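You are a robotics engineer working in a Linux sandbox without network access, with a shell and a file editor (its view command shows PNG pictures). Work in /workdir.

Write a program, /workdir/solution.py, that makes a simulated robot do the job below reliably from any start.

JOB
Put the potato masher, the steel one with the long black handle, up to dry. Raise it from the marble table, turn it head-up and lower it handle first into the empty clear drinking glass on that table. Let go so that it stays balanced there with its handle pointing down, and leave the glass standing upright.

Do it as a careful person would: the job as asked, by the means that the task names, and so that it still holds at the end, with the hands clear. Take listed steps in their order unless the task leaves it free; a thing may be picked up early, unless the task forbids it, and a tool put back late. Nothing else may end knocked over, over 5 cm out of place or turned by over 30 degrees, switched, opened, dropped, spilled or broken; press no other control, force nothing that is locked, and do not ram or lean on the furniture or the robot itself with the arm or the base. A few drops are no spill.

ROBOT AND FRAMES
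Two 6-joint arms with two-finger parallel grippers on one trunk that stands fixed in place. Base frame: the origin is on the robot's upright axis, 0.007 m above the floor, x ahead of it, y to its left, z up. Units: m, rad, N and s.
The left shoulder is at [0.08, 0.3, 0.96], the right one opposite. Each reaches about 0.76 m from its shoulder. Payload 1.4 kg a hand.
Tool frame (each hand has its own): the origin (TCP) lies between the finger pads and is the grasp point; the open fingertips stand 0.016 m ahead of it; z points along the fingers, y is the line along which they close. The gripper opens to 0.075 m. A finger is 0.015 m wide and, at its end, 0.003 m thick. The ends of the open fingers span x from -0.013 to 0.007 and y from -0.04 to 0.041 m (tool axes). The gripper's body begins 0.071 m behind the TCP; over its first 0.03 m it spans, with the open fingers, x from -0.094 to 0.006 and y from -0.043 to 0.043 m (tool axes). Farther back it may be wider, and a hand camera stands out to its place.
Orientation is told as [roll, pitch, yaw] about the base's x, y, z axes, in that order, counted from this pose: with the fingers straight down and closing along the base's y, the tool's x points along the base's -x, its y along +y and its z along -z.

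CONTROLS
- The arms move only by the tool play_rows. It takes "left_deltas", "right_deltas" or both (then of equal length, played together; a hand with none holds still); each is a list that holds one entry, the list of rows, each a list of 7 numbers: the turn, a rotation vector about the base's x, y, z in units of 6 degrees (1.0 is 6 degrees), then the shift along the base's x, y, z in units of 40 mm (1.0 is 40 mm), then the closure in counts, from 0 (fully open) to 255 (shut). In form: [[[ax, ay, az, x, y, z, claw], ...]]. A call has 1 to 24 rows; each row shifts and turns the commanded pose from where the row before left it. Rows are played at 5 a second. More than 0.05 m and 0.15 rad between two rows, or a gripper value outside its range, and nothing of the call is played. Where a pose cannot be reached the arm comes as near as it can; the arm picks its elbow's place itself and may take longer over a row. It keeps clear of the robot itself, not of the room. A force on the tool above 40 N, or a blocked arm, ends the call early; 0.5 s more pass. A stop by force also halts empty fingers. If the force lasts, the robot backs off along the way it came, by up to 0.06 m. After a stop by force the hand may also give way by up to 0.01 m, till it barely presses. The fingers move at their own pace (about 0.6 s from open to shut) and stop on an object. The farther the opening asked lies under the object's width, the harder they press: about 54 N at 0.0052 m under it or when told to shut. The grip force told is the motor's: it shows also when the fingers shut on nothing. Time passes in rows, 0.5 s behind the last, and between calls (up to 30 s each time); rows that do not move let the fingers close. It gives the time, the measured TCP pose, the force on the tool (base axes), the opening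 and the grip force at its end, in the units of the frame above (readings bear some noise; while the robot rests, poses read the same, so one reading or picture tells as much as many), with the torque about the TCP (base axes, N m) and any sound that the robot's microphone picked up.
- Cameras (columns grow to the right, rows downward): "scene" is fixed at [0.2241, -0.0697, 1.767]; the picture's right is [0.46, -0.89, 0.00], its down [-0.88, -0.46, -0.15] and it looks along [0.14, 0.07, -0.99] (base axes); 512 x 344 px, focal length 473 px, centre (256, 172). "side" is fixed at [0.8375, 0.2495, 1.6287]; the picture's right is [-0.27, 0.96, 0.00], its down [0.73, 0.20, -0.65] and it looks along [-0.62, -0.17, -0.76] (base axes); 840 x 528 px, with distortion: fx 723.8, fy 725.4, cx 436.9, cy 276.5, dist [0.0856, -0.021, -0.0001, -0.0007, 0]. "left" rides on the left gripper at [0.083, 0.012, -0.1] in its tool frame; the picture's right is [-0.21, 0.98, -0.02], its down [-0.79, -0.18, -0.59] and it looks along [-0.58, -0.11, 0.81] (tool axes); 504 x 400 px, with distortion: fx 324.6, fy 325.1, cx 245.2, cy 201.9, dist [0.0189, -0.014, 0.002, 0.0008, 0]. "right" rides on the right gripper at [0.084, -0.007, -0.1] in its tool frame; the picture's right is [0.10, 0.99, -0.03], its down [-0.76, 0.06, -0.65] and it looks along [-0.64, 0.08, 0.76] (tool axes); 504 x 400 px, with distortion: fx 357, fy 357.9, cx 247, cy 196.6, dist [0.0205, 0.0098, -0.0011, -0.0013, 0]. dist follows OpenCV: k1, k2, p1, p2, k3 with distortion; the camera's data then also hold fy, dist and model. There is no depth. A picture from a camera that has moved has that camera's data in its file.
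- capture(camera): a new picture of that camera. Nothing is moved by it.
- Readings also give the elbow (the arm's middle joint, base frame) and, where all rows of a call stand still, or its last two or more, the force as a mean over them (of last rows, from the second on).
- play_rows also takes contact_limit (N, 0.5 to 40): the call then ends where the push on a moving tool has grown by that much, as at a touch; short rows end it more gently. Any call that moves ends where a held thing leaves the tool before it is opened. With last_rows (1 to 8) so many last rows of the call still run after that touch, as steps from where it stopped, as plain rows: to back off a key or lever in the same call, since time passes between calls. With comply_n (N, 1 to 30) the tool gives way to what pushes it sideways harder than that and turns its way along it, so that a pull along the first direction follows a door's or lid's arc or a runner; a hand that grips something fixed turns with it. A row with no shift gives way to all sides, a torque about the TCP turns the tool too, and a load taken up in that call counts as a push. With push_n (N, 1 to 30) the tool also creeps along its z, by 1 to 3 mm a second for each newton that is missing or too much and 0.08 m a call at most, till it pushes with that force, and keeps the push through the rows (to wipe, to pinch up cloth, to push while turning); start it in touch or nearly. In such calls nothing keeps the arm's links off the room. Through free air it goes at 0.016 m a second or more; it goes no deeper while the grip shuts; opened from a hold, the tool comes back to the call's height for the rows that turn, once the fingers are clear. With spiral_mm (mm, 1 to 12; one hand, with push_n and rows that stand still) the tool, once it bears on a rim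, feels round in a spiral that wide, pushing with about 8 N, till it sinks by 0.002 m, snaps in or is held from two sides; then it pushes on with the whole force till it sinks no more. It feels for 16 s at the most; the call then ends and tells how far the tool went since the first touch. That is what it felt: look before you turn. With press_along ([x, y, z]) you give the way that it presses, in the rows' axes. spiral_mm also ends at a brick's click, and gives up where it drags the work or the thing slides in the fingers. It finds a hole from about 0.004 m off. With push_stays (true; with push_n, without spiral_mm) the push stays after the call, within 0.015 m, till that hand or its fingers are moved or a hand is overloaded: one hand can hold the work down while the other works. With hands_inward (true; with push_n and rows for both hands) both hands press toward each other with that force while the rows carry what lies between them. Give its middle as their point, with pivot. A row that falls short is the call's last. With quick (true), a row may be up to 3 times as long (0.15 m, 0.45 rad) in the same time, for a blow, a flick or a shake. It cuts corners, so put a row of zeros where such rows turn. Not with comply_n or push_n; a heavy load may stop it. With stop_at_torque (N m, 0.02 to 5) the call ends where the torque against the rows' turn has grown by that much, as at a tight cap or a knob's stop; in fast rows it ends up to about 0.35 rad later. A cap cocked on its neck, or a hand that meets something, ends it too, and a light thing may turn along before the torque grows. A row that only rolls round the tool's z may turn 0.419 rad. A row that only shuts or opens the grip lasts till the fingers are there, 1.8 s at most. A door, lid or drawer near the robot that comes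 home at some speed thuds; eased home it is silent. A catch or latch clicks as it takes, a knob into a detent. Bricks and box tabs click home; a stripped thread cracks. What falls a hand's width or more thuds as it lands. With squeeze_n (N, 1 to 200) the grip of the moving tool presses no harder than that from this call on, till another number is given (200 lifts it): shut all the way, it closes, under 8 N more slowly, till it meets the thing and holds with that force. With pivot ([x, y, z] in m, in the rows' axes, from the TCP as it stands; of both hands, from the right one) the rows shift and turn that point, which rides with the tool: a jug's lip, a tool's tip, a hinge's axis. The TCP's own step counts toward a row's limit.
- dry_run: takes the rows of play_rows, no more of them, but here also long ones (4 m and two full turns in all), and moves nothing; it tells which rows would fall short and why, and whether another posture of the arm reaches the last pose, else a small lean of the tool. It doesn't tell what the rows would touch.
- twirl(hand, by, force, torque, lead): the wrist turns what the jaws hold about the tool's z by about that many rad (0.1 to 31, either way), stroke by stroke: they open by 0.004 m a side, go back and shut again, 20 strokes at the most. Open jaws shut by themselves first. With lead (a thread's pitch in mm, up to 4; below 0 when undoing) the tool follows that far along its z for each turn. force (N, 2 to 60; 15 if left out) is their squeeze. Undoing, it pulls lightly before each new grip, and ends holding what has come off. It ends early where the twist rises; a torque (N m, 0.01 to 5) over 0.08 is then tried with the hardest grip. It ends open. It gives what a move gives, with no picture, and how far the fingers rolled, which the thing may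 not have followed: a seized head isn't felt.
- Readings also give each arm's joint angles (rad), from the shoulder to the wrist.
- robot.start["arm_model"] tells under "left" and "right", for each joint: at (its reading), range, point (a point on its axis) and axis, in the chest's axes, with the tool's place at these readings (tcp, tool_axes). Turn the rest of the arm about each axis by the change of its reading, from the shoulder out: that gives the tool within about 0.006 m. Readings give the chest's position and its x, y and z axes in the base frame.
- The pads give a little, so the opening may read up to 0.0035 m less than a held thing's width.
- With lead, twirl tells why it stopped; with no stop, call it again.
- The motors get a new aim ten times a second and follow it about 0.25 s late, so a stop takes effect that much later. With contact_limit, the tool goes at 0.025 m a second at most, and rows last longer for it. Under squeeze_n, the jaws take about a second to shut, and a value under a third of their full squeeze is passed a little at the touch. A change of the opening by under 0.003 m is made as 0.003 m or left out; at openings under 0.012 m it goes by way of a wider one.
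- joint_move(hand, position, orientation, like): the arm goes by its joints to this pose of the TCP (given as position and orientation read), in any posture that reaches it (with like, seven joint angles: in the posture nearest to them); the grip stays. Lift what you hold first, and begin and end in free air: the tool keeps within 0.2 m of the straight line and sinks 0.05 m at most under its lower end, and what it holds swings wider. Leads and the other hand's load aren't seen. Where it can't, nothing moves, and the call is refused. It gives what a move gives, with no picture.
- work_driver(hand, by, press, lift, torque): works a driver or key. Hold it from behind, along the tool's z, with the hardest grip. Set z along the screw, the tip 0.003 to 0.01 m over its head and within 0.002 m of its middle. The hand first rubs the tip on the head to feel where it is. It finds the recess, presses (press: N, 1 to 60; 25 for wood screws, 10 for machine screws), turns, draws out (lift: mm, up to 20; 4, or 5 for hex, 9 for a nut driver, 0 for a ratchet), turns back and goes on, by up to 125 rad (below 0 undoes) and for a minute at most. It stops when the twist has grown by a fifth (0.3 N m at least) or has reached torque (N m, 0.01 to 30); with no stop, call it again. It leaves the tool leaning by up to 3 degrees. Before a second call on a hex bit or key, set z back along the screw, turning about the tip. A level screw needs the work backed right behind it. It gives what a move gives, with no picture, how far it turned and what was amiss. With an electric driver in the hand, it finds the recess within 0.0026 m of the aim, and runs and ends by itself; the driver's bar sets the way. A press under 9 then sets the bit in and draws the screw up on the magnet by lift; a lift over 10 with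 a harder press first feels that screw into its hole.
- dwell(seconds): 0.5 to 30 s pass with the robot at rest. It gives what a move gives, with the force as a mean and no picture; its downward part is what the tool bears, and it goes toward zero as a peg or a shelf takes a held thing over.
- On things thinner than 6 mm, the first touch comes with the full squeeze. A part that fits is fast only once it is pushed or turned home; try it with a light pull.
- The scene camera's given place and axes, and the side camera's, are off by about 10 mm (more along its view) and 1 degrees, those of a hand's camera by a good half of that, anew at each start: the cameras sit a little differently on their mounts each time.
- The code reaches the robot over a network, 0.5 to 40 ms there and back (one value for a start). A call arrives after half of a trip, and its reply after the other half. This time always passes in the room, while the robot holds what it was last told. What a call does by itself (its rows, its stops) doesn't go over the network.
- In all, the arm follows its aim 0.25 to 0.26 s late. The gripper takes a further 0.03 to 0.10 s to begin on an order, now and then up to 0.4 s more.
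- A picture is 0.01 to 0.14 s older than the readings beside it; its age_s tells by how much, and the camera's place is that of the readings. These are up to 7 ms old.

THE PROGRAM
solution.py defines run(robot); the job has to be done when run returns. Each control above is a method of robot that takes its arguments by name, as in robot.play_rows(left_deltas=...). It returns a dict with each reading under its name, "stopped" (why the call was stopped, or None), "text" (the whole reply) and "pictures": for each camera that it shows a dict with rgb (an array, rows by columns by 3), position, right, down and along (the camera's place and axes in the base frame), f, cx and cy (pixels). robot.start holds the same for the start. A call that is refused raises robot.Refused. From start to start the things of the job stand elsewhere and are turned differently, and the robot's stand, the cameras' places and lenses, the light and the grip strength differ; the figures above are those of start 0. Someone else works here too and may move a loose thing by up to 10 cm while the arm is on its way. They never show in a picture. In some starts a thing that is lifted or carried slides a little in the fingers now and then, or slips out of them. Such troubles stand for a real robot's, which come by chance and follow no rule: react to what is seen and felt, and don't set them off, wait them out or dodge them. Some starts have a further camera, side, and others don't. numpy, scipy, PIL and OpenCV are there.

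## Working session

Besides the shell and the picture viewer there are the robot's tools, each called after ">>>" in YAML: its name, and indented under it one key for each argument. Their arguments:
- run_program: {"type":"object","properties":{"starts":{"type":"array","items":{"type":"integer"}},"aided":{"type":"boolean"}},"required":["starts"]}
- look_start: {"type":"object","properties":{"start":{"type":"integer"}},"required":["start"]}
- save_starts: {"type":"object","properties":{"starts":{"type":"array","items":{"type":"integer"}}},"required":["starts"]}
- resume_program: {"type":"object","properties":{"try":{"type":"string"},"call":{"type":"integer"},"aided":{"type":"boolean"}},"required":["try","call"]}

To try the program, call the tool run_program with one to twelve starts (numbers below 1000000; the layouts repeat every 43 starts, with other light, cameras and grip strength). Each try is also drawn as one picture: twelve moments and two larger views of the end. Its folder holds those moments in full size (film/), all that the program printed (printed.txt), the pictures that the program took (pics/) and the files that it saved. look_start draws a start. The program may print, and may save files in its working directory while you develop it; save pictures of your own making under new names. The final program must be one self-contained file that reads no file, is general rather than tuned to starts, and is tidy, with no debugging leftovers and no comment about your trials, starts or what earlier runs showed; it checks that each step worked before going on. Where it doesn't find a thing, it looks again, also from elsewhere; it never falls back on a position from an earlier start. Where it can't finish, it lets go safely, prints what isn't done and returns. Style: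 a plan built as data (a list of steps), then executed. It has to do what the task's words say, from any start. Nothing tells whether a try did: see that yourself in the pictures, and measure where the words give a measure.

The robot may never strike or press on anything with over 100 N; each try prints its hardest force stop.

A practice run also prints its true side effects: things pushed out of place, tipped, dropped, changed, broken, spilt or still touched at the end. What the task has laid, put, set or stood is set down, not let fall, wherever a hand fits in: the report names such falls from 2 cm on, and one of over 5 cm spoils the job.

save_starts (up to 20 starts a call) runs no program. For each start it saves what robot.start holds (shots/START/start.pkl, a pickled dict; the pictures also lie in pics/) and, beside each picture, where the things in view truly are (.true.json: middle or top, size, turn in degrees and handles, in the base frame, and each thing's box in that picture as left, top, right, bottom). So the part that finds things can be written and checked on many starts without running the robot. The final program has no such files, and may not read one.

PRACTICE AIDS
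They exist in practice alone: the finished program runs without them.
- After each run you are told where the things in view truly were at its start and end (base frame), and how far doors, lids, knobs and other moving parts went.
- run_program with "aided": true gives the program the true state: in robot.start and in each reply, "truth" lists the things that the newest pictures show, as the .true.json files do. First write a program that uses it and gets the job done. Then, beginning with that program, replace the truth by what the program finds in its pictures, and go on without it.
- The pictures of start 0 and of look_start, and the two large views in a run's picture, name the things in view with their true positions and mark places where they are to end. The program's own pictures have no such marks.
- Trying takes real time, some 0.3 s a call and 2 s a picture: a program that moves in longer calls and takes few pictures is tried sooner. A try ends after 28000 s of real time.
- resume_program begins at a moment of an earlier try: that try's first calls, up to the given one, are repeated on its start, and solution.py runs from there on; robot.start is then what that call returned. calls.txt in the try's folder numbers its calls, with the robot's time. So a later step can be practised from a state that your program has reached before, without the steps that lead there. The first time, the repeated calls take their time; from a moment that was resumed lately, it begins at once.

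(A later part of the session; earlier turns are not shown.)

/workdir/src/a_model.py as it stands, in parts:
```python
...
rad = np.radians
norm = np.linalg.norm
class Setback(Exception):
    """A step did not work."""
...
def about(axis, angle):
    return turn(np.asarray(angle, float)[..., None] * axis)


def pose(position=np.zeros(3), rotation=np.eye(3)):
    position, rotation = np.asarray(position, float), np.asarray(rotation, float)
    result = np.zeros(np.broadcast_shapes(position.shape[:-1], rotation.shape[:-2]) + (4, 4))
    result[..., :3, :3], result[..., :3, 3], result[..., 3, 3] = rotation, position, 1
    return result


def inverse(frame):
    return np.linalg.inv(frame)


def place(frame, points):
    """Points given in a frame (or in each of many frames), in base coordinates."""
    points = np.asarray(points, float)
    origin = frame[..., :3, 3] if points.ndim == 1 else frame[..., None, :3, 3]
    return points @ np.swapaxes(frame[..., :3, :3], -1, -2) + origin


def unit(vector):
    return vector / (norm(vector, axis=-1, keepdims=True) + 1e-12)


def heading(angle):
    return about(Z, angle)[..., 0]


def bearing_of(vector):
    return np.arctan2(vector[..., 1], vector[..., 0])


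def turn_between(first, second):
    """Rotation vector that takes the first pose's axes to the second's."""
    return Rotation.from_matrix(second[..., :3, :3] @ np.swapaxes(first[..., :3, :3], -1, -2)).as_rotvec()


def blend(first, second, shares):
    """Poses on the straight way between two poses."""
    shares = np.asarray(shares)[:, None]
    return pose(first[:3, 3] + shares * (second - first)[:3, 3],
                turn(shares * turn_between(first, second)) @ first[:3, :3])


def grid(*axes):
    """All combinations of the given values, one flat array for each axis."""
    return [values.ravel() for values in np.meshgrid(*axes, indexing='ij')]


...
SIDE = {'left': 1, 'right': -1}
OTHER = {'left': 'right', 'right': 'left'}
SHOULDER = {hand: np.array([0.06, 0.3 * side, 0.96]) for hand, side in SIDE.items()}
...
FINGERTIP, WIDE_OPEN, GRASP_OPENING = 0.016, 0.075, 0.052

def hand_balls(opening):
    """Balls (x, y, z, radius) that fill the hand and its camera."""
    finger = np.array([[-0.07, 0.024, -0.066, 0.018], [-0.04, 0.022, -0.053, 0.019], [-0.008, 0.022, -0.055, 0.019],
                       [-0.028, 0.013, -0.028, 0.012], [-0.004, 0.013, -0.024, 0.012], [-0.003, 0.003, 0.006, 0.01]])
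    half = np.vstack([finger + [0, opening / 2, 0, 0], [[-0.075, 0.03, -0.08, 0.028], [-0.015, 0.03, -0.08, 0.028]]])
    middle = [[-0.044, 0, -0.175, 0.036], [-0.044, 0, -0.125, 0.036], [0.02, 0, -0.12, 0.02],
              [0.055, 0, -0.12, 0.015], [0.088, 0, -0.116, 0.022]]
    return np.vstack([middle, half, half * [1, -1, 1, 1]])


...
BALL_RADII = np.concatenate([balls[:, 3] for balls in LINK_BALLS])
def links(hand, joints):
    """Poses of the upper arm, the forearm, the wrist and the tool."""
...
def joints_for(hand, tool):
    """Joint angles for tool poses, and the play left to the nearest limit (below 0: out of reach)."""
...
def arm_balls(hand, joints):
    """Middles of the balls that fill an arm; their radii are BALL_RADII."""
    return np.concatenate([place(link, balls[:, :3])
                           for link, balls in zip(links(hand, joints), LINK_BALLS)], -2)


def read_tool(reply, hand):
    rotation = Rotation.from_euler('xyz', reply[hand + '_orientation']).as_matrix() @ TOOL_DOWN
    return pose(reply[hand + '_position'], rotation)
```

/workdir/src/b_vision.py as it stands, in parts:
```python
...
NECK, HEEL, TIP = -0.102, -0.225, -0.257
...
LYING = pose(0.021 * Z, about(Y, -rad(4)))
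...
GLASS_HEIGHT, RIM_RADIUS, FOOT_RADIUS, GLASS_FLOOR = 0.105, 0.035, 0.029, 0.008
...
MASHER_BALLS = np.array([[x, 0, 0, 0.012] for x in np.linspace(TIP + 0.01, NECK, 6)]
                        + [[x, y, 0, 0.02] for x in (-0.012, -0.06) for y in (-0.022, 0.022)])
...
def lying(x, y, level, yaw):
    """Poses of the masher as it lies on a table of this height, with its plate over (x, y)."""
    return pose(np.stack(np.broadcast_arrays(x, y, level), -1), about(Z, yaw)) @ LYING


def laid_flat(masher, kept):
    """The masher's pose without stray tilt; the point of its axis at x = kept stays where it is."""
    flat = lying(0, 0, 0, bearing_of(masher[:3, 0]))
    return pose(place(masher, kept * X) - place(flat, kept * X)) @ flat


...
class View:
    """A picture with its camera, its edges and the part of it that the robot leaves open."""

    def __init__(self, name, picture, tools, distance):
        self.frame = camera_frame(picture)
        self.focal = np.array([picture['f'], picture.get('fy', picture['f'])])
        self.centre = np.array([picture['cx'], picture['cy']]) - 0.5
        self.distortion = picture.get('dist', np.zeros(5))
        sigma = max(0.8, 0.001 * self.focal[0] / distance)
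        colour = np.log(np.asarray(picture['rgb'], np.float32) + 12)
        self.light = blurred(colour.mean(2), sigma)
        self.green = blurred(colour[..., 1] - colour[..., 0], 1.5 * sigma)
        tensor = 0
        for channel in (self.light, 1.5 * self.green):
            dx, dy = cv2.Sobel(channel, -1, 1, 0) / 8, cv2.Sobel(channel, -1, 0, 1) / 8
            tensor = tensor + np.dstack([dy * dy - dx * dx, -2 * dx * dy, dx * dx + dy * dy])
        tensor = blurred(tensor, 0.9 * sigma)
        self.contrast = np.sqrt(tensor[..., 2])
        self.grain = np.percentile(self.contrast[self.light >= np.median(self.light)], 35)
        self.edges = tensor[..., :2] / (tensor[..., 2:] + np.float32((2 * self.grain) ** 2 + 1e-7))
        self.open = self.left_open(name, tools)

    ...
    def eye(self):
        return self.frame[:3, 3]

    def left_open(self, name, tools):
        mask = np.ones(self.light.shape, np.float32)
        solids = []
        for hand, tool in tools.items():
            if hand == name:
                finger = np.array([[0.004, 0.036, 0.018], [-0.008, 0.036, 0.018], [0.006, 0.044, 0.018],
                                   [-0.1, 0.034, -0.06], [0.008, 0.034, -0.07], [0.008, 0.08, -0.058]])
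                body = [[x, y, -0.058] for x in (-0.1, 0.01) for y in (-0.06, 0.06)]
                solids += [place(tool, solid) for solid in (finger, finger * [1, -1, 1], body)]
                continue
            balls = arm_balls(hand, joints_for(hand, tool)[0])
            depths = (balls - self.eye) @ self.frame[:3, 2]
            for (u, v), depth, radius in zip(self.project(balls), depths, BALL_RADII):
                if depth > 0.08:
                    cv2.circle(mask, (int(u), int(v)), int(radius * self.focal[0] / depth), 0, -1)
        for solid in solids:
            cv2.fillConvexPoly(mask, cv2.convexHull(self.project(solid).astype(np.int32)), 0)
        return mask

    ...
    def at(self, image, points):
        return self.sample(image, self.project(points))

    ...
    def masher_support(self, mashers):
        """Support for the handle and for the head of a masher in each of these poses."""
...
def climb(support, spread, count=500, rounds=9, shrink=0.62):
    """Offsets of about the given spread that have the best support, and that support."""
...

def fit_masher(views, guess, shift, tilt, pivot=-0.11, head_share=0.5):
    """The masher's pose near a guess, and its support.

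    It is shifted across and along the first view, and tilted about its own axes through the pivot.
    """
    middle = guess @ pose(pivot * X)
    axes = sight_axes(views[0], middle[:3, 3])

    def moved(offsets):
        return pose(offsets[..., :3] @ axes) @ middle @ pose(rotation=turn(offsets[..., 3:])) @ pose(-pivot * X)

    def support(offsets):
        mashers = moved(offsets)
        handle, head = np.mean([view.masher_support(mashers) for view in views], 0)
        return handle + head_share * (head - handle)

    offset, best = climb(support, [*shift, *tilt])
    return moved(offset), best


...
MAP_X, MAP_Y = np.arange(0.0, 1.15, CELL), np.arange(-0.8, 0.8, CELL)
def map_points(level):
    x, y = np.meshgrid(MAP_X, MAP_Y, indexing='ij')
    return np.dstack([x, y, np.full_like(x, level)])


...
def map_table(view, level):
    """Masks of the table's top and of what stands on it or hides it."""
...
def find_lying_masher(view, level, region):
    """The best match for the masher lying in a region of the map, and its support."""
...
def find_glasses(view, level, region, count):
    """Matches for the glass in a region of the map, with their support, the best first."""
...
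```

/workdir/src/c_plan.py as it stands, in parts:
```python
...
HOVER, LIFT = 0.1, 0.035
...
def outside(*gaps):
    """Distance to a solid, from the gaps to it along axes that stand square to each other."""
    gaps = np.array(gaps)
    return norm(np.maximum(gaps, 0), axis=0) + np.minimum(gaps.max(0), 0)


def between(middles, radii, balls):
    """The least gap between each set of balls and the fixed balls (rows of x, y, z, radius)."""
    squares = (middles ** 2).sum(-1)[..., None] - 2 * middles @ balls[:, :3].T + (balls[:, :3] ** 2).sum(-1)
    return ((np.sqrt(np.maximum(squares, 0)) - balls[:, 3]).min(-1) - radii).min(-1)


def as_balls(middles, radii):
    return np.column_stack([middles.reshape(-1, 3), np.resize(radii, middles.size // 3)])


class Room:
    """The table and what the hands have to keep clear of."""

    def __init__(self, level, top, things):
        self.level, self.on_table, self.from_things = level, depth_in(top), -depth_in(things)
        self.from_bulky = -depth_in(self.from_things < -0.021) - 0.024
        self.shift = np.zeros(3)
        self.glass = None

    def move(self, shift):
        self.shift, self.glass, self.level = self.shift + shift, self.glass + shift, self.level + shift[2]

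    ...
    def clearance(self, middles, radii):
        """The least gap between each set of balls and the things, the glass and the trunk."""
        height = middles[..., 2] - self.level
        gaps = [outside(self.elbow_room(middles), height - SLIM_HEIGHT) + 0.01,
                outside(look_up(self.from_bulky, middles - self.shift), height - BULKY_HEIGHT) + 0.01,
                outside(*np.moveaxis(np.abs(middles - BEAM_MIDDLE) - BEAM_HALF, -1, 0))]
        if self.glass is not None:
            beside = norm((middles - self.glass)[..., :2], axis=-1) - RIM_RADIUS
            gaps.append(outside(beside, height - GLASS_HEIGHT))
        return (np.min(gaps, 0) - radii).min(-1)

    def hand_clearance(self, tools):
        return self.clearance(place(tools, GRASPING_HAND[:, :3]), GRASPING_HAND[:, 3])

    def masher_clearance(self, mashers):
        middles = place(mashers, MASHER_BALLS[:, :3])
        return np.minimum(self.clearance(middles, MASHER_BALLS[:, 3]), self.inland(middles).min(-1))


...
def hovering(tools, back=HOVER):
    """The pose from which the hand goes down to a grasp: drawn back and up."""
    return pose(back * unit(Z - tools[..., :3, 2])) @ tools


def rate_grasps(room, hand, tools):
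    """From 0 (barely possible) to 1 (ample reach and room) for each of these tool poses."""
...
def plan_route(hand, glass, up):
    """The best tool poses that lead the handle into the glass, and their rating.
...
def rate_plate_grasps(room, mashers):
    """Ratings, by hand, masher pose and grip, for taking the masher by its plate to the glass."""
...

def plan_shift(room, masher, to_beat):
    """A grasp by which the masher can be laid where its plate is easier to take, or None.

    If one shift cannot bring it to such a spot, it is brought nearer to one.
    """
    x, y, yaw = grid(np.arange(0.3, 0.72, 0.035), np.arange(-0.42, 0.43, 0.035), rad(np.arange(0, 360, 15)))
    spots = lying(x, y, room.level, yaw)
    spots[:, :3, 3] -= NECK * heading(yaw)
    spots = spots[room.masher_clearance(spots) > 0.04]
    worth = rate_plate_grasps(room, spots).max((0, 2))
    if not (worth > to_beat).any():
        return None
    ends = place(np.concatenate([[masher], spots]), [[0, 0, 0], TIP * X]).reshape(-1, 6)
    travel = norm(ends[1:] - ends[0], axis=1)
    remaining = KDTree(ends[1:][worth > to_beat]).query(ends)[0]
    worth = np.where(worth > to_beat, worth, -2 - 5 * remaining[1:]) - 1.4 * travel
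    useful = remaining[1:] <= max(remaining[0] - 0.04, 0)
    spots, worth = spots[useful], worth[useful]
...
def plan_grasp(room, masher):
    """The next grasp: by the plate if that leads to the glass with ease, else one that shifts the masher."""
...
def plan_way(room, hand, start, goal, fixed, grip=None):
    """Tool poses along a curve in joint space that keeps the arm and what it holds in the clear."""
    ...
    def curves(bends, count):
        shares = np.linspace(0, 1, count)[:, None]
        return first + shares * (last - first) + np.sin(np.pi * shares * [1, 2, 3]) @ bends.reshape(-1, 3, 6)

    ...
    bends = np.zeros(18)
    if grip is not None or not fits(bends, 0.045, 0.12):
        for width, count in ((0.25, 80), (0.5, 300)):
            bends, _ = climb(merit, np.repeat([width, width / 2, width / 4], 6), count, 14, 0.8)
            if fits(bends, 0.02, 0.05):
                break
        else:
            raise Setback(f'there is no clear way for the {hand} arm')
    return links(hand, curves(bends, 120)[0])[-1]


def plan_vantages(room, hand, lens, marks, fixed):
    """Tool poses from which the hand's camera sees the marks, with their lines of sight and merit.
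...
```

```bash
cd /workdir && python - <<'E'
s=open('src/b_vision.py').read()
s=s.replace("def __init__(self, name, picture, tools, distance):","def __init__(self, name, picture, readings, distance):")
s=s.replace("self.open = self.left_open(name, tools)","self.open = self.left_open(name, readings)")
old=s[s.index("    def left_open"):s.index("            balls = arm_balls(hand, joints_for")]
s=s.replace(old,'''    def left_open(self, name, readings):
        mask = np.ones(self.light.shape, np.float32)
        solids = []
        for hand in SIDE:
            tool = read_tool(readings, hand)
            if hand == name:
                finger = FINGER_CORNERS + readings[hand + '_width'] / 2 * Y
                solids += [place(tool, solid) for solid in (finger, finger * [1, -1, 1], PALM_CORNERS)]
                continue
''')
open('src/b_vision.py','w').write(s)
s=open('src/a_model.py').read()
s=s.replace('''

def hand_balls''','''FINGER_CORNERS = np.array([[0.004, -0.002, 0.018], [-0.008, -0.002, 0.018], [0.006, 0.006, 0.018],
                           [-0.1, -0.003, -0.06], [0.008, -0.003, -0.07], [0.008, 0.042, -0.058]])
PALM_CORNERS = np.array([[x, y, -0.058] for x in (-0.1, 0.01) for y in (-0.06, 0.06)])


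def hand_balls''',1)
open('src/a_model.py','w').write(s)
s=open('src/c_plan.py').read()
s=s.replace('''            beside = norm((middles - self.glass)[..., :2], axis=-1) - RIM_RADIUS
            gaps.append(outside(beside, height - GLASS_HEIGHT))''','''            apart = middles - self.glass
            gaps.append(outside(norm(apart[..., :2], axis=-1) - RIM_RADIUS, apart[..., 2] - GLASS_HEIGHT))''')
old=s[s.index("    x, y, yaw = grid(np.arange(0.3, 0.72"):s.index("    worth = rate_plate_grasps(room, spots)")]
s=s.replace(old,"    spots = free_spots(room)\n")
s=s.replace("def plan_shift",'''def free_spots(room):
    """Poses in which the masher could lie on the table before the robot."""
    x, y, yaw = grid(np.arange(0.3, 0.72, 0.035), np.arange(-0.42, 0.43, 0.035), rad(np.arange(0, 360, 15)))
    spots = lying(x, y, room.level, yaw)
    spots[:, :3, 3] -= NECK * heading(yaw)
    return spots[room.masher_clearance(spots) > 0.04]


def plan_shift''',1)
open('src/c_plan.py','w').write(s)
E
cat > src/d_job.py <<'E'
# ---------------------------------------------------------------- moving

BRISK, STEADY, GENTLE = 0.035, 0.02, 0.005  # m for each row
PARKED = {hand: links(hand, [0.9 * side, -0.45, 2.05, 1.0, 0, 0])[-1] for hand, side in SIDE.items()}


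class Arms:
    """Moves the arms. Rows are counted from the measured pose, so each move makes up for the sag so far."""

    def __init__(self, robot):
        self.robot, self.readings = robot, robot.start
        self.claw = dict.fromkeys(SIDE, 0)

    def tool(self, hand):
        return read_tool(self.readings, hand)

    def width(self, hand):
        return self.readings[hand + '_width']

    def balls(self, hand, tools=None):
        tools = self.tool(hand) if tools is None else tools
        return as_balls(arm_balls(hand, joints_for(hand, tools)[0]), BALL_RADII)

    def play(self, hand, steps, **options):
        rows = [[*map(float, step), self.claw[hand]] for step in steps]
        self.readings = self.robot.play_rows(**{hand + '_deltas': [rows]}, **options)
        return self.readings['stopped']

    def grip(self, hand, opening):
        claw = round(255 * (1 - opening / WIDE_OPEN))
        if claw != self.claw[hand]:
            self.claw[hand] = claw
            self.play(hand, np.zeros((3, 6)))

    def follow(self, hand, way, pace, **options):
        """Lead the tool along close-set poses. Returns why it was stopped, or None."""
        effort = np.maximum(norm(np.diff(way[:, :3, 3], axis=0), axis=1), norm(turn_between(way[:-1], way[1:]), axis=1) / 3.3)
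        done = np.concatenate([[0], np.cumsum(effort + 1e-9)])
        way = way[np.searchsorted(done, np.linspace(0, done[-1], int(done[-1] / pace) + 2))]
        steps = np.hstack([turn_between(way[:-1], way[1:]) / rad(6), np.diff(way[:, :3, 3], axis=0) / 0.04])
        for rows in np.array_split(np.arange(len(steps)), (len(steps) + 23) // 24):
            stopped = self.play(hand, steps[rows], **options)
            if stopped:
                return stopped
            tool, aim = self.tool(hand), way[rows[-1] + 1]
            if norm((tool - aim)[:3, 3]) > 0.035 or norm(turn_between(tool, aim)) > 0.2:
                return 'the arm fell short'
        return None

    def line(self, hand, goal, pace, **options):
        return self.follow(hand, blend(self.tool(hand), goal, np.linspace(0, 1, 200)), pace, **options)

    def settle(self, hand, goal, pace, point=np.zeros(3), within=0.004):
        """Go straight to a pose, and correct till this point of the tool is there."""
        for _ in range(4):
            if norm(place(self.tool(hand), point) - place(goal, point)) < within:
                break
            stopped = self.line(hand, goal, pace)
            if stopped:
                return stopped
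        return None

    def feel(self, hand, goal, limit):
        """Go gently toward a pose. True if something is in the way, that is, if it stops twice in one place."""
        stops = []
        while len(stops) < 7 and self.line(hand, goal, GENTLE, contact_limit=limit):
            stops.append(self.tool(hand)[2, 3])
            if len(stops) > 1 and stops[-2] - stops[-1] < 0.002:
                return True
        return len(stops) == 7


# ---------------------------------------------------------------- the job

TABLE_GUESS = 0.76  # where the search begins; the hand's camera and the fingers find the true height
THINNEST_HOLD = 0.0006


def ring(middle, radius, count):
    return middle + radius * heading(np.arange(count) * 2 * np.pi / count)


def crossing(points, sights):
    """The point that sightings agree on, each being sure only across its line of sight, and their discord."""
    weights = np.eye(3) - 0.99 * sights[:, :, None] * sights[:, None]
    point = np.linalg.solve(weights.sum(0), np.einsum('kij,kj->i', weights, points))
    return point, norm(np.einsum('kij,kj->ki', weights, points - point), axis=1).max()


class Job:
    """What is known about the room, and the steps that work in it."""

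    def __init__(self, robot):
        self.robot, self.arms = robot, Arms(robot)
        self.lenses = {hand: (View(hand, robot.start['pictures'][hand], robot.start, 1), self.arms.tool(hand))
                       for hand in SIDE}
        unknown = np.ones((len(MAP_X), len(MAP_Y)), bool)
        self.room = Room(TABLE_GUESS, unknown, unknown)
        self.offset = np.zeros(3)  # what the hands have found the scene camera to be off by
        self.masher = self.grasp = self.route = None
        self.holding = self.in_glass = False

    # Looking.

    def look(self, camera, distance):
        view = View(camera, self.robot.capture(camera=camera)['pictures'][camera], self.arms.readings, distance)
        if camera == 'scene':
            view.frame[:3, 3] += self.offset
        return view

    def views_of(self, hand, marks, count, fixed=None):
        """Views of the marks by a hand's camera, each from another side."""
        fixed = self.fixed_for(hand) if fixed is None else fixed
        tools, sights, merit = plan_vantages(self.room, hand, self.lenses[hand], marks, fixed)
        merit = merit - norm(tools[:, :3, 3] - self.arms.tool(hand)[:3, 3], axis=1)
        apart = np.full(len(tools), rad(45))
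        for _ in range(count):
            if not (apart > rad(14)).any():
                return
            best = np.argmax(np.where(apart > rad(14), merit + 3 * apart, -np.inf))
            apart = np.minimum(apart, np.arccos(np.clip(sights @ sights[best], -1, 1)))
            try:
                way = plan_way(self.room, hand, self.arms.tool(hand), tools[best], self.fixed_for(hand))
            except Setback:
                continue
            self.check(self.arms.follow(hand, way, BRISK))
            yield self.look(hand, 0.3)

    def overviews(self, first):
        """Views in which to search the table: the fixed cameras, then the hands' cameras."""
        yield first
        if 'side' in self.robot.start['pictures']:
            yield self.look('side', 1.0)
        for hand, side in SIDE.items():
            for x, y in ((0.45, 0.1), (0.68, 0.08), (0.55, 0.33)):
                yield from self.views_of(hand, ring([x, y * side, self.room.level], 0.16, 12), 1)
            self.travel(hand, PARKED[hand])

    def glass_near(self, view, foot, radius):
        """The spot of the glass within a radius of a guess, or None."""
        matches = find_glasses(view, foot[2], norm(map_points(foot[2]) - foot, axis=-1) < radius, 3)
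        return matches[0][0] if matches and matches[0][1] > 0.52 else None

    def sight_handle(self, find):
        """The handle's tip, from the foot of the glass, and its direction, as the free hand's camera sees them."""
        hand, foot = self.grasp.hand, self.room.glass
        masher = self.arms.tool(hand) @ inverse(self.grasp.held) if self.holding else self.masher
        marks = np.vstack([ring(foot, 0.05, 6), ring(foot + GLASS_HEIGHT * Z, 0.055, 8),
                           ring(place(masher, HEEL * X), 0.025, 6), ring(place(masher, NECK * X), 0.02, 4)])
        fixed = self.fixed_for(OTHER[hand])
        if self.holding:
            fixed = np.vstack([fixed, self.arms.balls(hand, self.route)])
        sightings = []
        for view in self.views_of(OTHER[hand], marks, 6, fixed):
            seen_foot = self.glass_near(view, foot, 0.15)
            seen = None if seen_foot is None else find(view, masher, seen_foot)
            if seen is None or view.masher_support(seen[None])[0] < 0.5:
                continue
            ends = place(seen, [HEEL * X, NECK * X])
            sightings.append((ends - seen_foot, unit(ends - view.eye)))
            for earlier in reversed(sightings[:-1]):
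                points, sights = np.moveaxis([earlier, sightings[-1]], 0, 2)
                (heel, discord), (neck, _) = map(crossing, points, sights)
                if sights[0, 0] @ sights[0, 1] < np.cos(rad(20)) and discord < 0.006 + 0.04 * norm(heel[:2]):
                    return heel + (TIP - HEEL) * unit(neck - heel), unit(neck - heel)
        raise Setback('the handle and the glass are not to be seen together')

    # Moving.

    def check(self, stopped=None):
        if self.holding and self.arms.width(self.grasp.hand) < THINNEST_HOLD:
            self.holding = False
            raise Setback('the masher slipped from the fingers')
        if stopped:
            raise Setback(stopped)

    def fixed_for(self, hand):
        """Balls that this hand must go round: the other arm, and the masher where it is held or stands."""
        balls = [self.arms.balls(OTHER[hand])]
        if self.holding and hand != self.grasp.hand:
            masher = self.arms.tool(self.grasp.hand) @ inverse(self.grasp.held)
            balls.append(as_balls(place(masher, MASHER_BALLS[:, :3]), MASHER_BALLS[:, 3] + 0.01))
        elif self.in_glass and not self.holding:
            heights = np.array([0.13, 0.17, 0.21])
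            balls += [as_balls(ring(self.room.glass + height * Z, 0.45 * height - 0.03, 8), 0.05) for height in heights]
        return np.vstack(balls)

    def travel(self, hand, goal):
        held = self.grasp.held if self.holding and hand == self.grasp.hand else None
        stopped = None
        for _ in range(2):
            way = plan_way(self.room, hand, self.arms.tool(hand), goal, self.fixed_for(hand), held)
            stopped = self.arms.follow(hand, way, BRISK if held is None else STEADY)
            self.check()
            if not stopped:
                break
        self.check(stopped)

    def steer(self, goal):
        """Move the held masher straight to a pose; the free arm makes way where it has to."""
        hand = self.grasp.hand
        swept = self.arms.balls(hand, blend(self.arms.tool(hand), goal, np.linspace(0, 1, 5)))
        if between(swept[:, :3], swept[:, 3], self.arms.balls(OTHER[hand])) < 0.02:
            self.travel(OTHER[hand], PARKED[OTHER[hand]])
        self.check(self.arms.settle(hand, goal, 2 * GENTLE, self.tip_in_hand))

    def touch_down(self, hand, height):
        """Lower the hand till it bears on something. Returns how far above the expected height that is."""
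        goal = self.arms.tool(hand)
        goal[2, 3] = height - 0.03
        self.arms.feel(hand, goal, 4)
        self.check()
        return self.arms.tool(hand)[2, 3] - height

    def lay_down(self):
        """Lower the level masher to the table, let go and draw the hand back."""
        hand = self.grasp.hand
        self.touch_down(hand, self.room.level + FINGERTIP)
        self.holding = False
        self.arms.grip(hand, GRASP_OPENING)
        self.arms.line(hand, hovering(self.arms.tool(hand)), STEADY)

    @property
    def up(self):
        return np.sign(self.grasp.held[0, 1])

    @property
    def tip_in_hand(self):
        return self.up * TIP * Y

    def replan_route(self):
        self.route, rating = plan_route(self.grasp.hand, self.room.glass, self.up)
        if rating < -0.2:
            raise Setback('the glass is out of reach')

    def measure_tip(self):
        """Where the tip of the held masher is from the glass. The glass and the route are placed anew by it."""
        def find(view, guess, _):
            return fit_masher([view], guess, (0.022, 0.022, 0.02), rad([12, 3, 3]), -0.16, 0.3, 1200)[0]

        tip, _ = self.sight_handle(find)
        self.room.glass = place(self.arms.tool(self.grasp.hand), self.tip_in_hand) - tip
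        self.replan_route()
        return tip

    # The steps.

    def free_hands(self):
        """Lay the masher back on the table if it is held."""
        if not self.holding:
            return
        hand, held = self.grasp.hand, self.grasp.held
        self.travel(OTHER[hand], PARKED[OTHER[hand]])
        if self.in_glass:
            self.draw_out()
        masher = self.arms.tool(hand) @ inverse(held)
        if masher[2, 3] > self.room.level + 0.09 or self.room.masher_clearance(masher) < 0:
            spots = np.concatenate([[self.masher], free_spots(self.room)])
            merit = rate_grasps(self.room, hand, spots @ held) + 10 * np.minimum(self.room.masher_clearance(spots), 0.07)
            self.travel(hand, pose(LIFT * Z) @ spots[np.argmax(merit - norm(spots - self.masher, axis=(1, 2)) / 4)] @ held)
        self.lay_down()

    def clear_view(self):
        for hand in sorted(SIDE, key=lambda hand: self.grasp is not None and hand == self.grasp.hand):
            tool = self.arms.tool(hand)
            if tool[2, 3] < self.room.level + 0.08:
                self.arms.grip(hand, GRASP_OPENING)
                self.arms.line(hand, hovering(tool, self.room.level + 0.11 - tool[2, 3]), STEADY)
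            if norm((tool - PARKED[hand])[:3, 3]) > 0.04:
                self.travel(hand, PARKED[hand])
            self.arms.grip(hand, WIDE_OPEN)

    def survey(self):
        level, known = TABLE_GUESS + self.offset[2], self.room.glass
        scene = self.look('scene', 1.0)
        top, things = map_table(scene, level)
        cells = map_points(level)
        self.room = Room(level, top, things, known)
        in_reach = np.min([norm((cells - shoulder)[..., :2], axis=-1) for shoulder in SHOULDER.values()], 0) < 0.9
        region = in_reach & (cells[..., 0] > 0.2) & (top | (scene.at(scene.open, cells) < 0.5))

        def hidden_by(points, radii):
            shadows = scene.eye + (points - scene.eye) * (level - scene.eye[2]) / (points[:, 2:] - scene.eye[2])
            return between(cells[..., None, :], 0, as_balls(shadows, radii)) < 0

        for view in self.overviews(scene):
            masher, support = find_lying_masher(view, level, region)
            if support > 0.58:
                break
        else:
            raise Setback('the masher is not to be seen on the table')
        middle = place(masher, NECK * X)
        ray = middle - view.eye
        slide = ray * (level + place(LYING, NECK * X)[2] - middle[2]) / ray[2]
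        self.masher, self.in_glass = pose(slide) @ laid_flat(masher, NECK), False
        under_masher = hidden_by(place(self.masher, MASHER_BALLS[:, :3]), MASHER_BALLS[:, 3] + 0.024)
        glass = self.find_glass(scene, region & ~under_masher, known)
        under_glass = hidden_by(glass + np.linspace(0, GLASS_HEIGHT, 4)[:, None] * Z, RIM_RADIUS + 0.024)
        self.room = Room(level, top, things & ~under_masher & ~under_glass, glass)

    def find_glass(self, scene, region, known):
        """The first likely spot of the glass that is known already or that a hand's camera bears out."""
        level = self.room.level
        for view in self.overviews(scene):
            for foot, support in find_glasses(view, level, region, 4):
                if support < 0.5:
                    break
                ray = foot + GLASS_HEIGHT * Z - view.eye
                foot = foot + ray * (level - foot[2]) / ray[2]
                if known is not None and norm((foot - known)[:2]) < 0.015:
                    return foot
                hand = min(SIDE, key=lambda hand: norm(foot - SHOULDER[hand]))
                self.room.glass = foot
                marks = np.vstack([ring(foot, 0.07, 8), ring(foot + GLASS_HEIGHT * Z, 0.07, 8)])
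                if any(self.glass_near(near, foot, 0.07) is not None for near in self.views_of(hand, marks, 2)):
                    return foot
        raise Setback('the glass is not to be seen')

    def approach(self):
        """Choose a grasp and bring the open fingers close over it, guided by the hand's camera."""
        self.grasp = plan_grasp(self.room, self.masher)
        hand, approach = self.grasp.hand, self.grasp.approach
        if norm((self.arms.tool(OTHER[hand]) - PARKED[OTHER[hand]])[:3, 3]) > 0.04:
            self.travel(OTHER[hand], PARKED[OTHER[hand]])
        self.travel(hand, hovering(self.masher @ approach))
        self.sight_grasp(0.018)
        self.arms.grip(hand, GRASP_OPENING)
        self.check(self.arms.settle(hand, hovering(self.masher @ approach, 0.055), STEADY, within=0.008))
        self.sight_grasp(0.006)

    def sight_grasp(self, spread):
        hand, approach, _, spot = self.grasp
        along = approach[0, 3]
        view = self.look(hand, 0.2)
        masher, _ = fit_masher([view], self.masher, (spread, spread, 0.7 * spread), rad([3, 3, 3]), along, 0.5, 1200)
        handle, head = view.masher_support(masher[None])
        if handle < 0.55 if along < NECK else head < 0.42:
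            raise Setback('the masher is not where it was')
        shift = place(masher, along * X) - place(self.masher, along * X)
        self.masher, self.offset = laid_flat(masher, along), self.offset + shift
        self.room.move(shift)
        if spot is not None:
            self.grasp = self.grasp._replace(spot=pose(shift * [0.5, 0.5, 1]) @ spot)
        tool = self.masher @ approach
        if joints_for(hand, tool)[1] < 0.02 or self.room.hand_clearance(tool) < 0.004:
            raise Setback('this grasp is out of reach')

    def take(self):
        hand, approach, held, _ = self.grasp
        tool, by_handle = self.masher @ approach, held[0, 3] < NECK
        self.check(self.arms.settle(hand, pose(0.026 * Z) @ tool, 2 * GENTLE))
        if abs(self.touch_down(hand, tool[2, 3])) > 0.02:
            raise Setback('the fingers did not meet the table where it should be')
        if by_handle:
            self.arms.grip(hand, 0.032)
            self.touch_down(hand, tool[2, 3])
        self.arms.grip(hand, 0)
        thinnest, thickest = (0.008, 0.026) if by_handle else (THINNEST_HOLD, 0.007)
        if not thinnest < self.arms.width(hand) < thickest:
            raise Setback('the fingers missed the masher')
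        self.holding = True
        self.check(self.arms.settle(hand, pose(LIFT * Z) @ self.arms.tool(hand), 2 * GENTLE, within=0.008))

    def shift(self):
        hand, _, held, spot = self.grasp
        self.check(self.arms.settle(hand, pose(LIFT * Z) @ spot @ held, 3 * GENTLE, within=0.01))
        self.lay_down()

    def upend(self):
        self.replan_route()
        self.travel(self.grasp.hand, self.route[0])
        self.steer(self.route[0])

    def draw_out(self):
        """Raise the held masher straight up till its tip is clear of the rim."""
        tool = self.arms.tool(self.grasp.hand)
        rise = place(self.route[0], self.tip_in_hand)[2] - place(tool, self.tip_in_hand)[2]
        if rise > 0.015:
            self.steer(pose(rise * Z) @ tool)
        self.in_glass = False

    def centre(self):
        for _ in range(4):
            self.draw_out()
            tip = self.measure_tip()
            self.draw_out()
            self.steer(self.route[0])
            if norm(tip[:2]) < 0.012:
                return
        raise Setback('the handle does not come to rest over the glass')

    def enter(self):
        self.in_glass = True
        blocked = self.arms.feel(self.grasp.hand, self.route[1], 4)
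        self.check()
        if blocked:
            raise Setback('the handle met something on its way in')
        tip = self.measure_tip()
        if norm(tip[:2]) > RIM_RADIUS - 0.004 or tip[2] > GLASS_HEIGHT:
            raise Setback('the handle is not in the glass')
        self.steer(self.route[1])

    def seat(self):
        self.steer(self.route[2])
        if self.touch_down(self.grasp.hand, self.route[3][2, 3] + GLASS_FLOOR) > 0.016:
            raise Setback('the handle does not reach the floor of the glass')

    def release(self):
        hand = self.grasp.hand
        tool = self.arms.tool(hand)
        self.masher, self.holding = tool @ inverse(self.grasp.held), False
        self.arms.grip(hand, WIDE_OPEN)
        self.arms.line(hand, tool @ pose(-0.04 * Z), GENTLE)
        self.arms.line(hand, tool @ pose(-0.1 * Z), 2 * GENTLE)

    def verify(self):
        def find(view, _, foot):
            bearing, lean, spin = grid(rad(np.arange(0, 360, 6)), rad([0, 12, 20, 24, 28]), rad(np.arange(0, 180, 20)))
            axes = about(Z, bearing) @ about(Y, lean - np.pi / 2) @ about(X, spin)
            guesses = pose(foot + GLASS_FLOOR * Z - 0.052 * lean[:, None] * heading(bearing), axes) @ pose(-TIP * X)
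            guess = guesses[np.argmax(np.dot([0.7, 0.3], view.masher_support(guesses)))]
            return fit_masher([view], guess, (0.004, 0.004, 0.006), rad([12, 3, 3]), -0.16, 0.3)[0]

        tip, axis = self.sight_handle(find)
        at_rim = tip + axis * (GLASS_HEIGHT - tip[2]) / axis[2]
        if axis[2] < np.cos(rad(40)) or tip[2] > 0.035 or max(norm(tip[:2]), norm(at_rim[:2])) > RIM_RADIUS + 0.008:
            raise Setback('the masher does not stand in the glass')


E
cat > src/e_run.py <<'E'
# ---------------------------------------------------------------- the plan

# A step is skipped unless its condition holds. The work goes on with the step named under "then",
# else with the next one; after a setback it goes on with the step named under "retry".
Step = namedtuple('Step', 'name action condition then retry', defaults=(None, None, 'free the hands'))
PLAN = [
    Step('free the hands', Job.free_hands),
    Step('draw the arms out of the view', Job.clear_view),
    Step('find the masher and the glass', Job.survey),
    Step('bring a hand over the masher', Job.approach),
    Step('take the masher and raise it', Job.take),
    Step('lay it within easy reach', Job.shift, lambda job: job.grasp.spot is not None, then='free the hands'),
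    Step('turn it head-up', Job.upend),
    Step('centre its handle over the glass', Job.centre),
    Step('lower the handle into the glass', Job.enter, retry='centre its handle over the glass'),
    Step('set it on the floor of the glass', Job.seat, retry='centre its handle over the glass'),
    Step('let go', Job.release),
    Step('see that it stands in the upright glass', Job.verify),
    Step('draw the arms clear', Job.clear_view, retry='draw the arms clear'),
]
MOST_SETBACKS, MOST_STEPS = 9, 110


def give_up(job, index, errors):
    for action in (Job.free_hands, Job.clear_view):
        try:
            action(job)
        except errors as error:
            print(f'While giving up: {error}.')
    print('Not done: ' + '; '.join(step.name for step in PLAN[index:] if step.condition is None) + '.')


def run(robot):
    job, errors = Job(robot), (Setback, robot.Refused)
    names = [step.name for step in PLAN]
    index = setbacks = 0
    for _ in range(MOST_STEPS):
        if index == len(PLAN):
            print('Done: the masher stands handle down in the glass.')
            return
        step = PLAN[index]
        if step.condition and not step.condition(job):
            index += 1
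            continue
        try:
            step.action(job)
            index = names.index(step.then) if step.then else index + 1
        except errors as error:
            print(f'Could not {step.name}: {error}.')
            setbacks += 1
            if setbacks == MOST_SETBACKS:
                break
            index = names.index(step.retry)
    give_up(job, index, errors)
E
cat > src/z_dev.py <<'E'


# ================================================================ practice wrapper
import pickle, time, traceback
np.set_printoptions(precision=3, suppress=True, linewidth=220)
_LOG = []; _TRUTH = {}
def _mm(v): return np.round(np.asarray(v) * 1e3).astype(int)
def _tm(m):
    M = pose(m['centre'], about(Z, rad(m['yaw'])) @ about(Y, -rad(m['tilt'])))
    a = unit(np.array(m['centre']) - m['handles'][0])
    if m['tilt'] > 30 and M[:2, 0] @ a[:2] < 0: M = pose(m['centre'], about(Z, rad(m['yaw'] + 180)) @ about(Y, -rad(m['tilt'])))
    if m['tilt'] > 82: M[:3, 0] = a
    return M @ pose(.128 * X)
def _tg(g): return np.array([*g['centre'][:2], g['foot_top_z'][0]])
class _Spy:
    def __init__(s, r): s._r = r; s.start = r.start; s.Refused = r.Refused; s.last = r.start; s.tag = ''; s.n = 0
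    def capture(s, camera):
        o = s._r.capture(camera=camera); s.n += 1
        for t in o.get('truth') or []: _TRUTH[t['name']] = t
        p = dict(o['pictures'][camera]); p['rgb'] = cv2.imencode('.png', p['rgb'])[1]
        _LOG.append(dict(kind='cap', n=s.n, tag=s.tag, camera=camera, pic=p, readings={k: v for k, v in s.last.items() if k not in ('pictures', 'truth')},
                         truth={t['name']: t for t in o.get('truth') or []}))
        return o
    def __getattr__(s, name):
        def call(**kw):
            s.last = o = getattr(s._r, name)(**kw); s.n += 1
            _LOG.append(dict(kind=name, n=s.n, tag=s.tag, kw=kw, out={k: v for k, v in o.items() if k not in ('pictures', 'truth')}))
            for l in o['text'].split('\n'):
                if 'reach' in l or 'heard' in l or ('stopped' in l and 'as much as' not in l): print('   !', s.n, l)
            return o
        return call
def _wrap(owner, name, after):
    f = owner[name] if isinstance(owner, dict) else getattr(owner, name)
    def g(*a, **k):
        r = f(*a, **k)
        try: after(r, *a)
        except Exception: traceback.print_exc()
        return r
    if isinstance(owner, dict): owner[name] = g
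    else: setattr(owner, name, g)
def _note(key, value):
    [e for e in _LOG if e['kind'] == 'cap'][-1].setdefault(key, []).append(value)
def _a_fit(r, views, guess, *a):
    _note('masher', (r[0], r[1], guess, a))
    if len(a) > 2: print('   fit %.2f' % r[1], np.ravel(views[0].masher_support(r[0][None])).round(2), 'moved', _mm(place(r[0], a[2] * X) - place(guess, a[2] * X)))
def _a_glass(r, view, level, region, count):
    _note('glass', (r, map_points(level)[region].mean(0))); print('   glass', [(_mm(a).tolist(), round(float(b), 2)) for a, b in r[:2]])
def _a_sight(r, job, *a):
    t = ''
    if 'potato masher' in _TRUTH and 'juice glass' in _TRUTH:
        M = _tm(_TRUTH['potato masher']); t = ('true', _mm(place(M, TIP * X) - _tg(_TRUTH['juice glass'])), M[:3, 0])
    print('   tip', _mm(r[0]), r[1], *t)
def _a_grasp(g, room, M):
    print('   masher', _mm(M[:3, 3]), 'yaw %.0f' % np.degrees(bearing_of(M[:3, 0])), g.hand, 'at', _mm(g.held[:2, 3]), 'tilt %.0f roll %.0f skew %.0f' % tuple(np.degrees([np.arccos(-g.held[2, 2]), np.arcsin(g.held[2, 1]), turn_between(g.held, g.approach)[2]])),
          'ease %.2f' % rate_grasps(room, g.hand, (M @ g.approach)[None])[0], 'direct' if g.spot is None else ('to', _mm(g.spot[:3, 3]), round(np.degrees(bearing_of(g.spot[:3, 0])))))
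_wrap(globals(), 'fit_masher', _a_fit); _wrap(globals(), 'find_glasses', _a_glass); _wrap(Job, 'sight_handle', _a_sight); _wrap(globals(), 'plan_grasp', _a_grasp)
_wrap(globals(), 'find_lying_masher', lambda r, *a: print('   lying %.2f' % r[1]))
_wrap(Job, 'touch_down', lambda r, *a: print('   touch', _mm(r)))
_wrap(Arms, 'grip', lambda r, arms, hand, o: o == 0 and print('   width', arms.width(hand), arms.readings[hand + '_finger_force']))
def _step(st):
    def act(job):
        job.robot.tag = st.action.__name__; print(f'[{job.robot.n} t={job.arms.readings["clock"]:.0f}]', st.action.__name__); st.action(job)
    return st._replace(action=act)
PLAN = [_step(s) for s in PLAN]
_run = run
def run(robot):
    try: _run(_Spy(robot))
    finally: pickle.dump(_LOG, open('log.pkl', 'wb'))
E
python - <<'E'
s=open('/workdir/src/b_vision.py').read()
s=s.replace("pivot=-0.11, head_share=0.5):","pivot=-0.11, head_share=0.5, count=500):").replace("climb(support, [*shift, *tilt])","climb(support, [*shift, *tilt], count)")
open('/workdir/src/b_vision.py','w').write(s)
s=open('/workdir/src/c_plan.py').read()
s=s.replace("def __init__(self, level, top, things):","def __init__(self, level, top, things, glass=None):").replace("        self.shift = np.zeros(3)\n        self.glass = None\n","        self.shift, self.glass = np.zeros(3), glass\n").replace("curves(bends, 120)","curves(bends, 500)")
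open('/workdir/src/c_plan.py','w').write(s)
E
cat > build.sh <<'E'
#!/bin/sh
# ./build.sh dev | final
cd /workdir
if [ "$1" = final ]; then cat src/[a-e]_*.py > solution.py; else cat src/[a-e]_*.py src/z_dev.py > solution.py; fi
python -c "import solution" && (python -m pyflakes solution.py 2>/dev/null; wc -l solution.py)
E
chmod +x build.sh; ./build.sh dev
```

```text
1275 solution.py
```

>>> run_program:
  starts: [0,16]
  aided: true

```text
start 0: the program ran to its end; ended at 384 s after 194 calls; force stops 0; side effects: none; picture: runs/008_start0/film.png
truly, at the start (base frame, m): potato masher middle [0.409, 0.219, 0.765], turned -93.0 degrees; juice glass middle [0.416, -0.058, 0.805], turned -179.0 degrees; ladle middle [0.398, 0.489, 0.796], turned -162.0 degrees; paper napkin middle [0.111, 0.6, 0.753], its own corners [[0.097, 0.712, 0.754], [-0.001, 0.586, 0.753], [0.125, 0.488, 0.753], [0.223, 0.614, 0.753]], 100% lying open
truly, at the end (base frame, m): potato masher middle [0.337, 0.235, 0.765], turned -92.0 degrees; juice glass middle [0.416, -0.045, 0.805], turned -168.0 degrees; ladle middle [0.398, 0.489, 0.796], turned -162.0 degrees; paper napkin middle [0.111, 0.6, 0.753], its own corners [[0.097, 0.712, 0.754], [-0.001, 0.586, 0.753], [0.125, 0.488, 0.753], [0.223, 0.614, 0.753]], 100% lying open; wiping cloth middle [0.276, 0.733, 0.753], its own corners [[0.244, 0.854, 0.756], [0.153, 0.739, 0.754], [0.306, 0.616, 0.754], [0.398, 0.732, 0.754]], 100% lying open; banknote middle [-0.021, 0.661, 0.753], its own corners [[-0.102, 0.682, 0.753], [0.012, 0.584, 0.753], [0.06, 0.64, 0.753], [-0.054, 0.738, 0.753]], 100% lying open; banknote middle [0.037, 0.729, 0.753], its own corners [[-0.045, 0.744, 0.753], [0.075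, 0.655, 0.753], [0.12, 0.714, 0.753], [-0.001, 0.804, 0.753]], 100% lying open
truly, parts that move: banknote checker lamp switch turns from 0 (shut) to 90 (open) degrees: 0 at the start, 0 to 0 on the way, 0 at the end
to the glass: the handle met something on its way in.
[116 t=213] centre
   glass [([393, -51, 751], 0.82), ([322, -145, 733], 0.5)]
   fit 0.80 [0.94 0.48] moved [ -6  -5 -11]
   glass [([402, -57, 740], 0.72), ([402, -55, 738], 0.69)]
   fit 0.71 [0.87 0.4 ] moved [ -1  15 -34]
   tip [-26  21 157] [ 0.143 -0.04   0.989] true [-27  23 159] [ 0.06  -0.09   0.994]
   glass [([395, -50, 748], 0.81), ([328, -149, 739], 0.5)]
   fit 0.80 [0.95 0.46] moved [-7 -5 -6]
   glass [([400, -63, 745], 0.73), ([401, -53, 739], 0.69)]
   fit 0.69 [0.84 0.4 ] moved [ -4  -8 -21]
   tip [  5   3 151] [0.011 0.013 1.   ] true [  0   3 157] [-0.03  -0.03   0.999]
[137 t=250] enter
   glass [([400, -46, 755], 0.66), ([413, -23, 735], 0.49)]
   fit 0.78 [0.97 0.35] moved [-6 -5  1]
   ! 144 right hand out of reach, approached as far as the arm can: row 16 (row 16: the arm would meet the robot's body; short by 0.005 m and 0.105 rad)
Could not lower the handle into the glass: the arm fell short.
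[144 t=271] centre
   glass [([396, -51, 745], 0.77), ([398, -49, 749], 0.67)]
   fit 0.81 [0.96 0.48] moved [-15 -13   2]
   glass [([401, -59, 743], 0.7), ([401, -49, 736], 0.68)]
   fit 0.70 [0.85 0.38] moved [ -4  -3 -26]
   tip [ -4  -2 155] [0.051 0.027 0.998] true [ -5  -1 161] [-0.03  -0.03   0.999]
[153 t=292] enter
Could not lower the handle into the glass: the handle met something on its way in.
[160 t=300] centre
   glass [([394, -52, 749], 0.82), ([403, -46, 734], 0.71)]
   fit 0.81 [0.94 0.55] moved [ -4  -4 -17]
   glass [([402, -54, 737], 0.68), ([402, -54, 738], 0.65)]
   fit 0.72 [0.85 0.43] moved [ -5  -5 -23]
   tip [-41  33 160] [ 0.161 -0.127  0.979] true [-42  32 161] [ 0.1   -0.142  0.985]
   glass [([393, -50, 752], 0.81), ([327, -151, 744], 0.47)]
   fit 0.79 [0.94 0.45] moved [-8 -6 -8]
   glass [([402, -51, 736], 0.74), ([402, -50, 736], 0.7)]
   fit 0.71 [0.86 0.42] moved [ -6  -8 -22]
   tip [  1  -2 155] [-0.004 -0.003  1.   ] true [  0   0 157] [-0.06  -0.03   0.998]
[176 t=334] enter
   glass [([400, -45, 755], 0.65), ([412, -22, 732], 0.51)]
   fit 0.78 [0.98 0.35] moved [-11 -12   7]
   ! 182 right hand out of reach, approached as far as the arm can: row 13 (row 13: the arm would meet the robot's body; short by 0.01 m and 0.122 rad)
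Could not lower the handle into the glass: the arm fell short.
   touch 29
Not done: lower the handle into the glass; set it on the floor of the glass; let go; see that it stands in the upright glass; draw the arms clear.

start 16: the program ran to its end; ended at 126 s after 49 calls; force stops 0; side effects: none; picture: runs/008_start16/film.png
truly, at the start (base frame, m): potato masher middle [0.596, 0.018, 0.762], turned -31.0 degrees; juice glass middle [0.461, -0.119, 0.803], turned 92.0 degrees; ladle middle [0.553, 0.331, 0.794], turned 164.0 degrees; paper napkin middle [0.208, 0.532, 0.75], its own corners [[0.208, 0.645, 0.751], [0.095, 0.532, 0.751], [0.207, 0.419, 0.75], [0.321, 0.532, 0.75]], 100% lying open
truly, at the end (base frame, m): potato masher middle [0.596, 0.018, 0.762], turned -31.0 degrees; juice glass middle [0.461, -0.119, 0.803], turned 92.0 degrees; paper napkin middle [0.208, 0.532, 0.75], its own corners [[0.208, 0.645, 0.751], [0.095, 0.532, 0.751], [0.207, 0.419, 0.75], [0.321, 0.532, 0.75]], 100% lying open; ladle middle [0.553, 0.331, 0.794], turned 164.0 degrees
[471, -117, 757], 0.71), ([479, -130, 741], 0.64)]
[26 t=57] approach
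   masher [718 -48 780] yaw -31 left at [-122    0] tilt 37 roll 0 skew 0 ease 1.00 ('to', array([491,  52, 780]), -60)
   fit 0.56 [0.43 0.71] moved [10 -9 -1]
Could not bring a hand over the masher: the masher is not where it was.
[28 t=64] free_hands
[28 t=64] clear_view
[29 t=68] survey
   lying 0.84
   glass [([470, -117, 759], 0.71), ([482, -131, 736], 0.64)]
[30 t=68] approach
   masher [718 -48 780] yaw -30 left at [-122    0] tilt 37 roll 0 skew 0 ease 1.00 ('to', array([491,  52, 780]), -60)
   fit 0.57 [0.44 0.72] moved [ 8 -6  2]
Could not bring a hand over the masher: the masher is not where it was.
[32 t=75] free_hands
[32 t=75] clear_view
[33 t=80] survey
   lying 0.84
   glass [([471, -117, 757], 0.72), ([480, -130, 741], 0.65)]
[34 t=80] approach
   masher [718 -48 780] yaw -31 left at [-122    0] tilt 37 roll 0 skew 0 ease 1.00 ('to', array([491,  52, 780]), -60)
   fit 0.55 [0.4  0.71] moved [ 3 -4  1]
Could not bring a hand over the masher: the masher is not where it was.
[36 t=87] free_hands
[36 t=87] clear_view
[37 t=91] survey
   lying 0.84
   glass [([471, -117, 758], 0.72), ([481, -131, 738], 0.65)]
[38 t=91] approach
   masher [718 -48 780] yaw -31 left at [-122    0] tilt 37 roll 0 skew 0 ease 1.00 ('to', array([491,  52, 780]), -60)
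   fit 0.55 [0.4 0.7] moved [ 2 -3  2]
Could not bring a hand over the masher: the masher is not where it was.
[40 t=98] free_hands
[40 t=98] clear_view
[41 t=103] survey
   lying 0.85
   glass [([471, -117, 758], 0.73), ([481, -130, 739], 0.65)]
[42 t=103] approach
   masher [718 -48 780] yaw -31 left at [-122    0] tilt 37 roll 0 skew 0 ease 1.00 ('to', array([491,  52, 780]), -60)
   fit 0.56 [0.4  0.72] moved [ 1 -3  3]
Could not bring a hand over the masher: the masher is not where it was.
[44 t=110] free_hands
[44 t=110] clear_view
[45 t=114] survey
   lying 0.84
   glass [([472, -119, 754], 0.73), ([483, -131, 751], 0.58)]
[46 t=114] approach
   masher [718 -48 780] yaw -31 left at [-122    0] tilt 37 roll 0 skew 0 ease 1.00 ('to', array([491,  52, 780]), -60)
   fit 0.56 [0.41 0.73] moved [ 3 -4  1]
Could not bring a hand over the masher: the masher is not where it was.
Not done: bring a hand over the masher; take the masher and raise it; turn it head-up; centre its handle over the glass; lower the handle into the glass; set it on the floor of the glass; let go; see that it stands in the upright glass; draw the arms clear.
```

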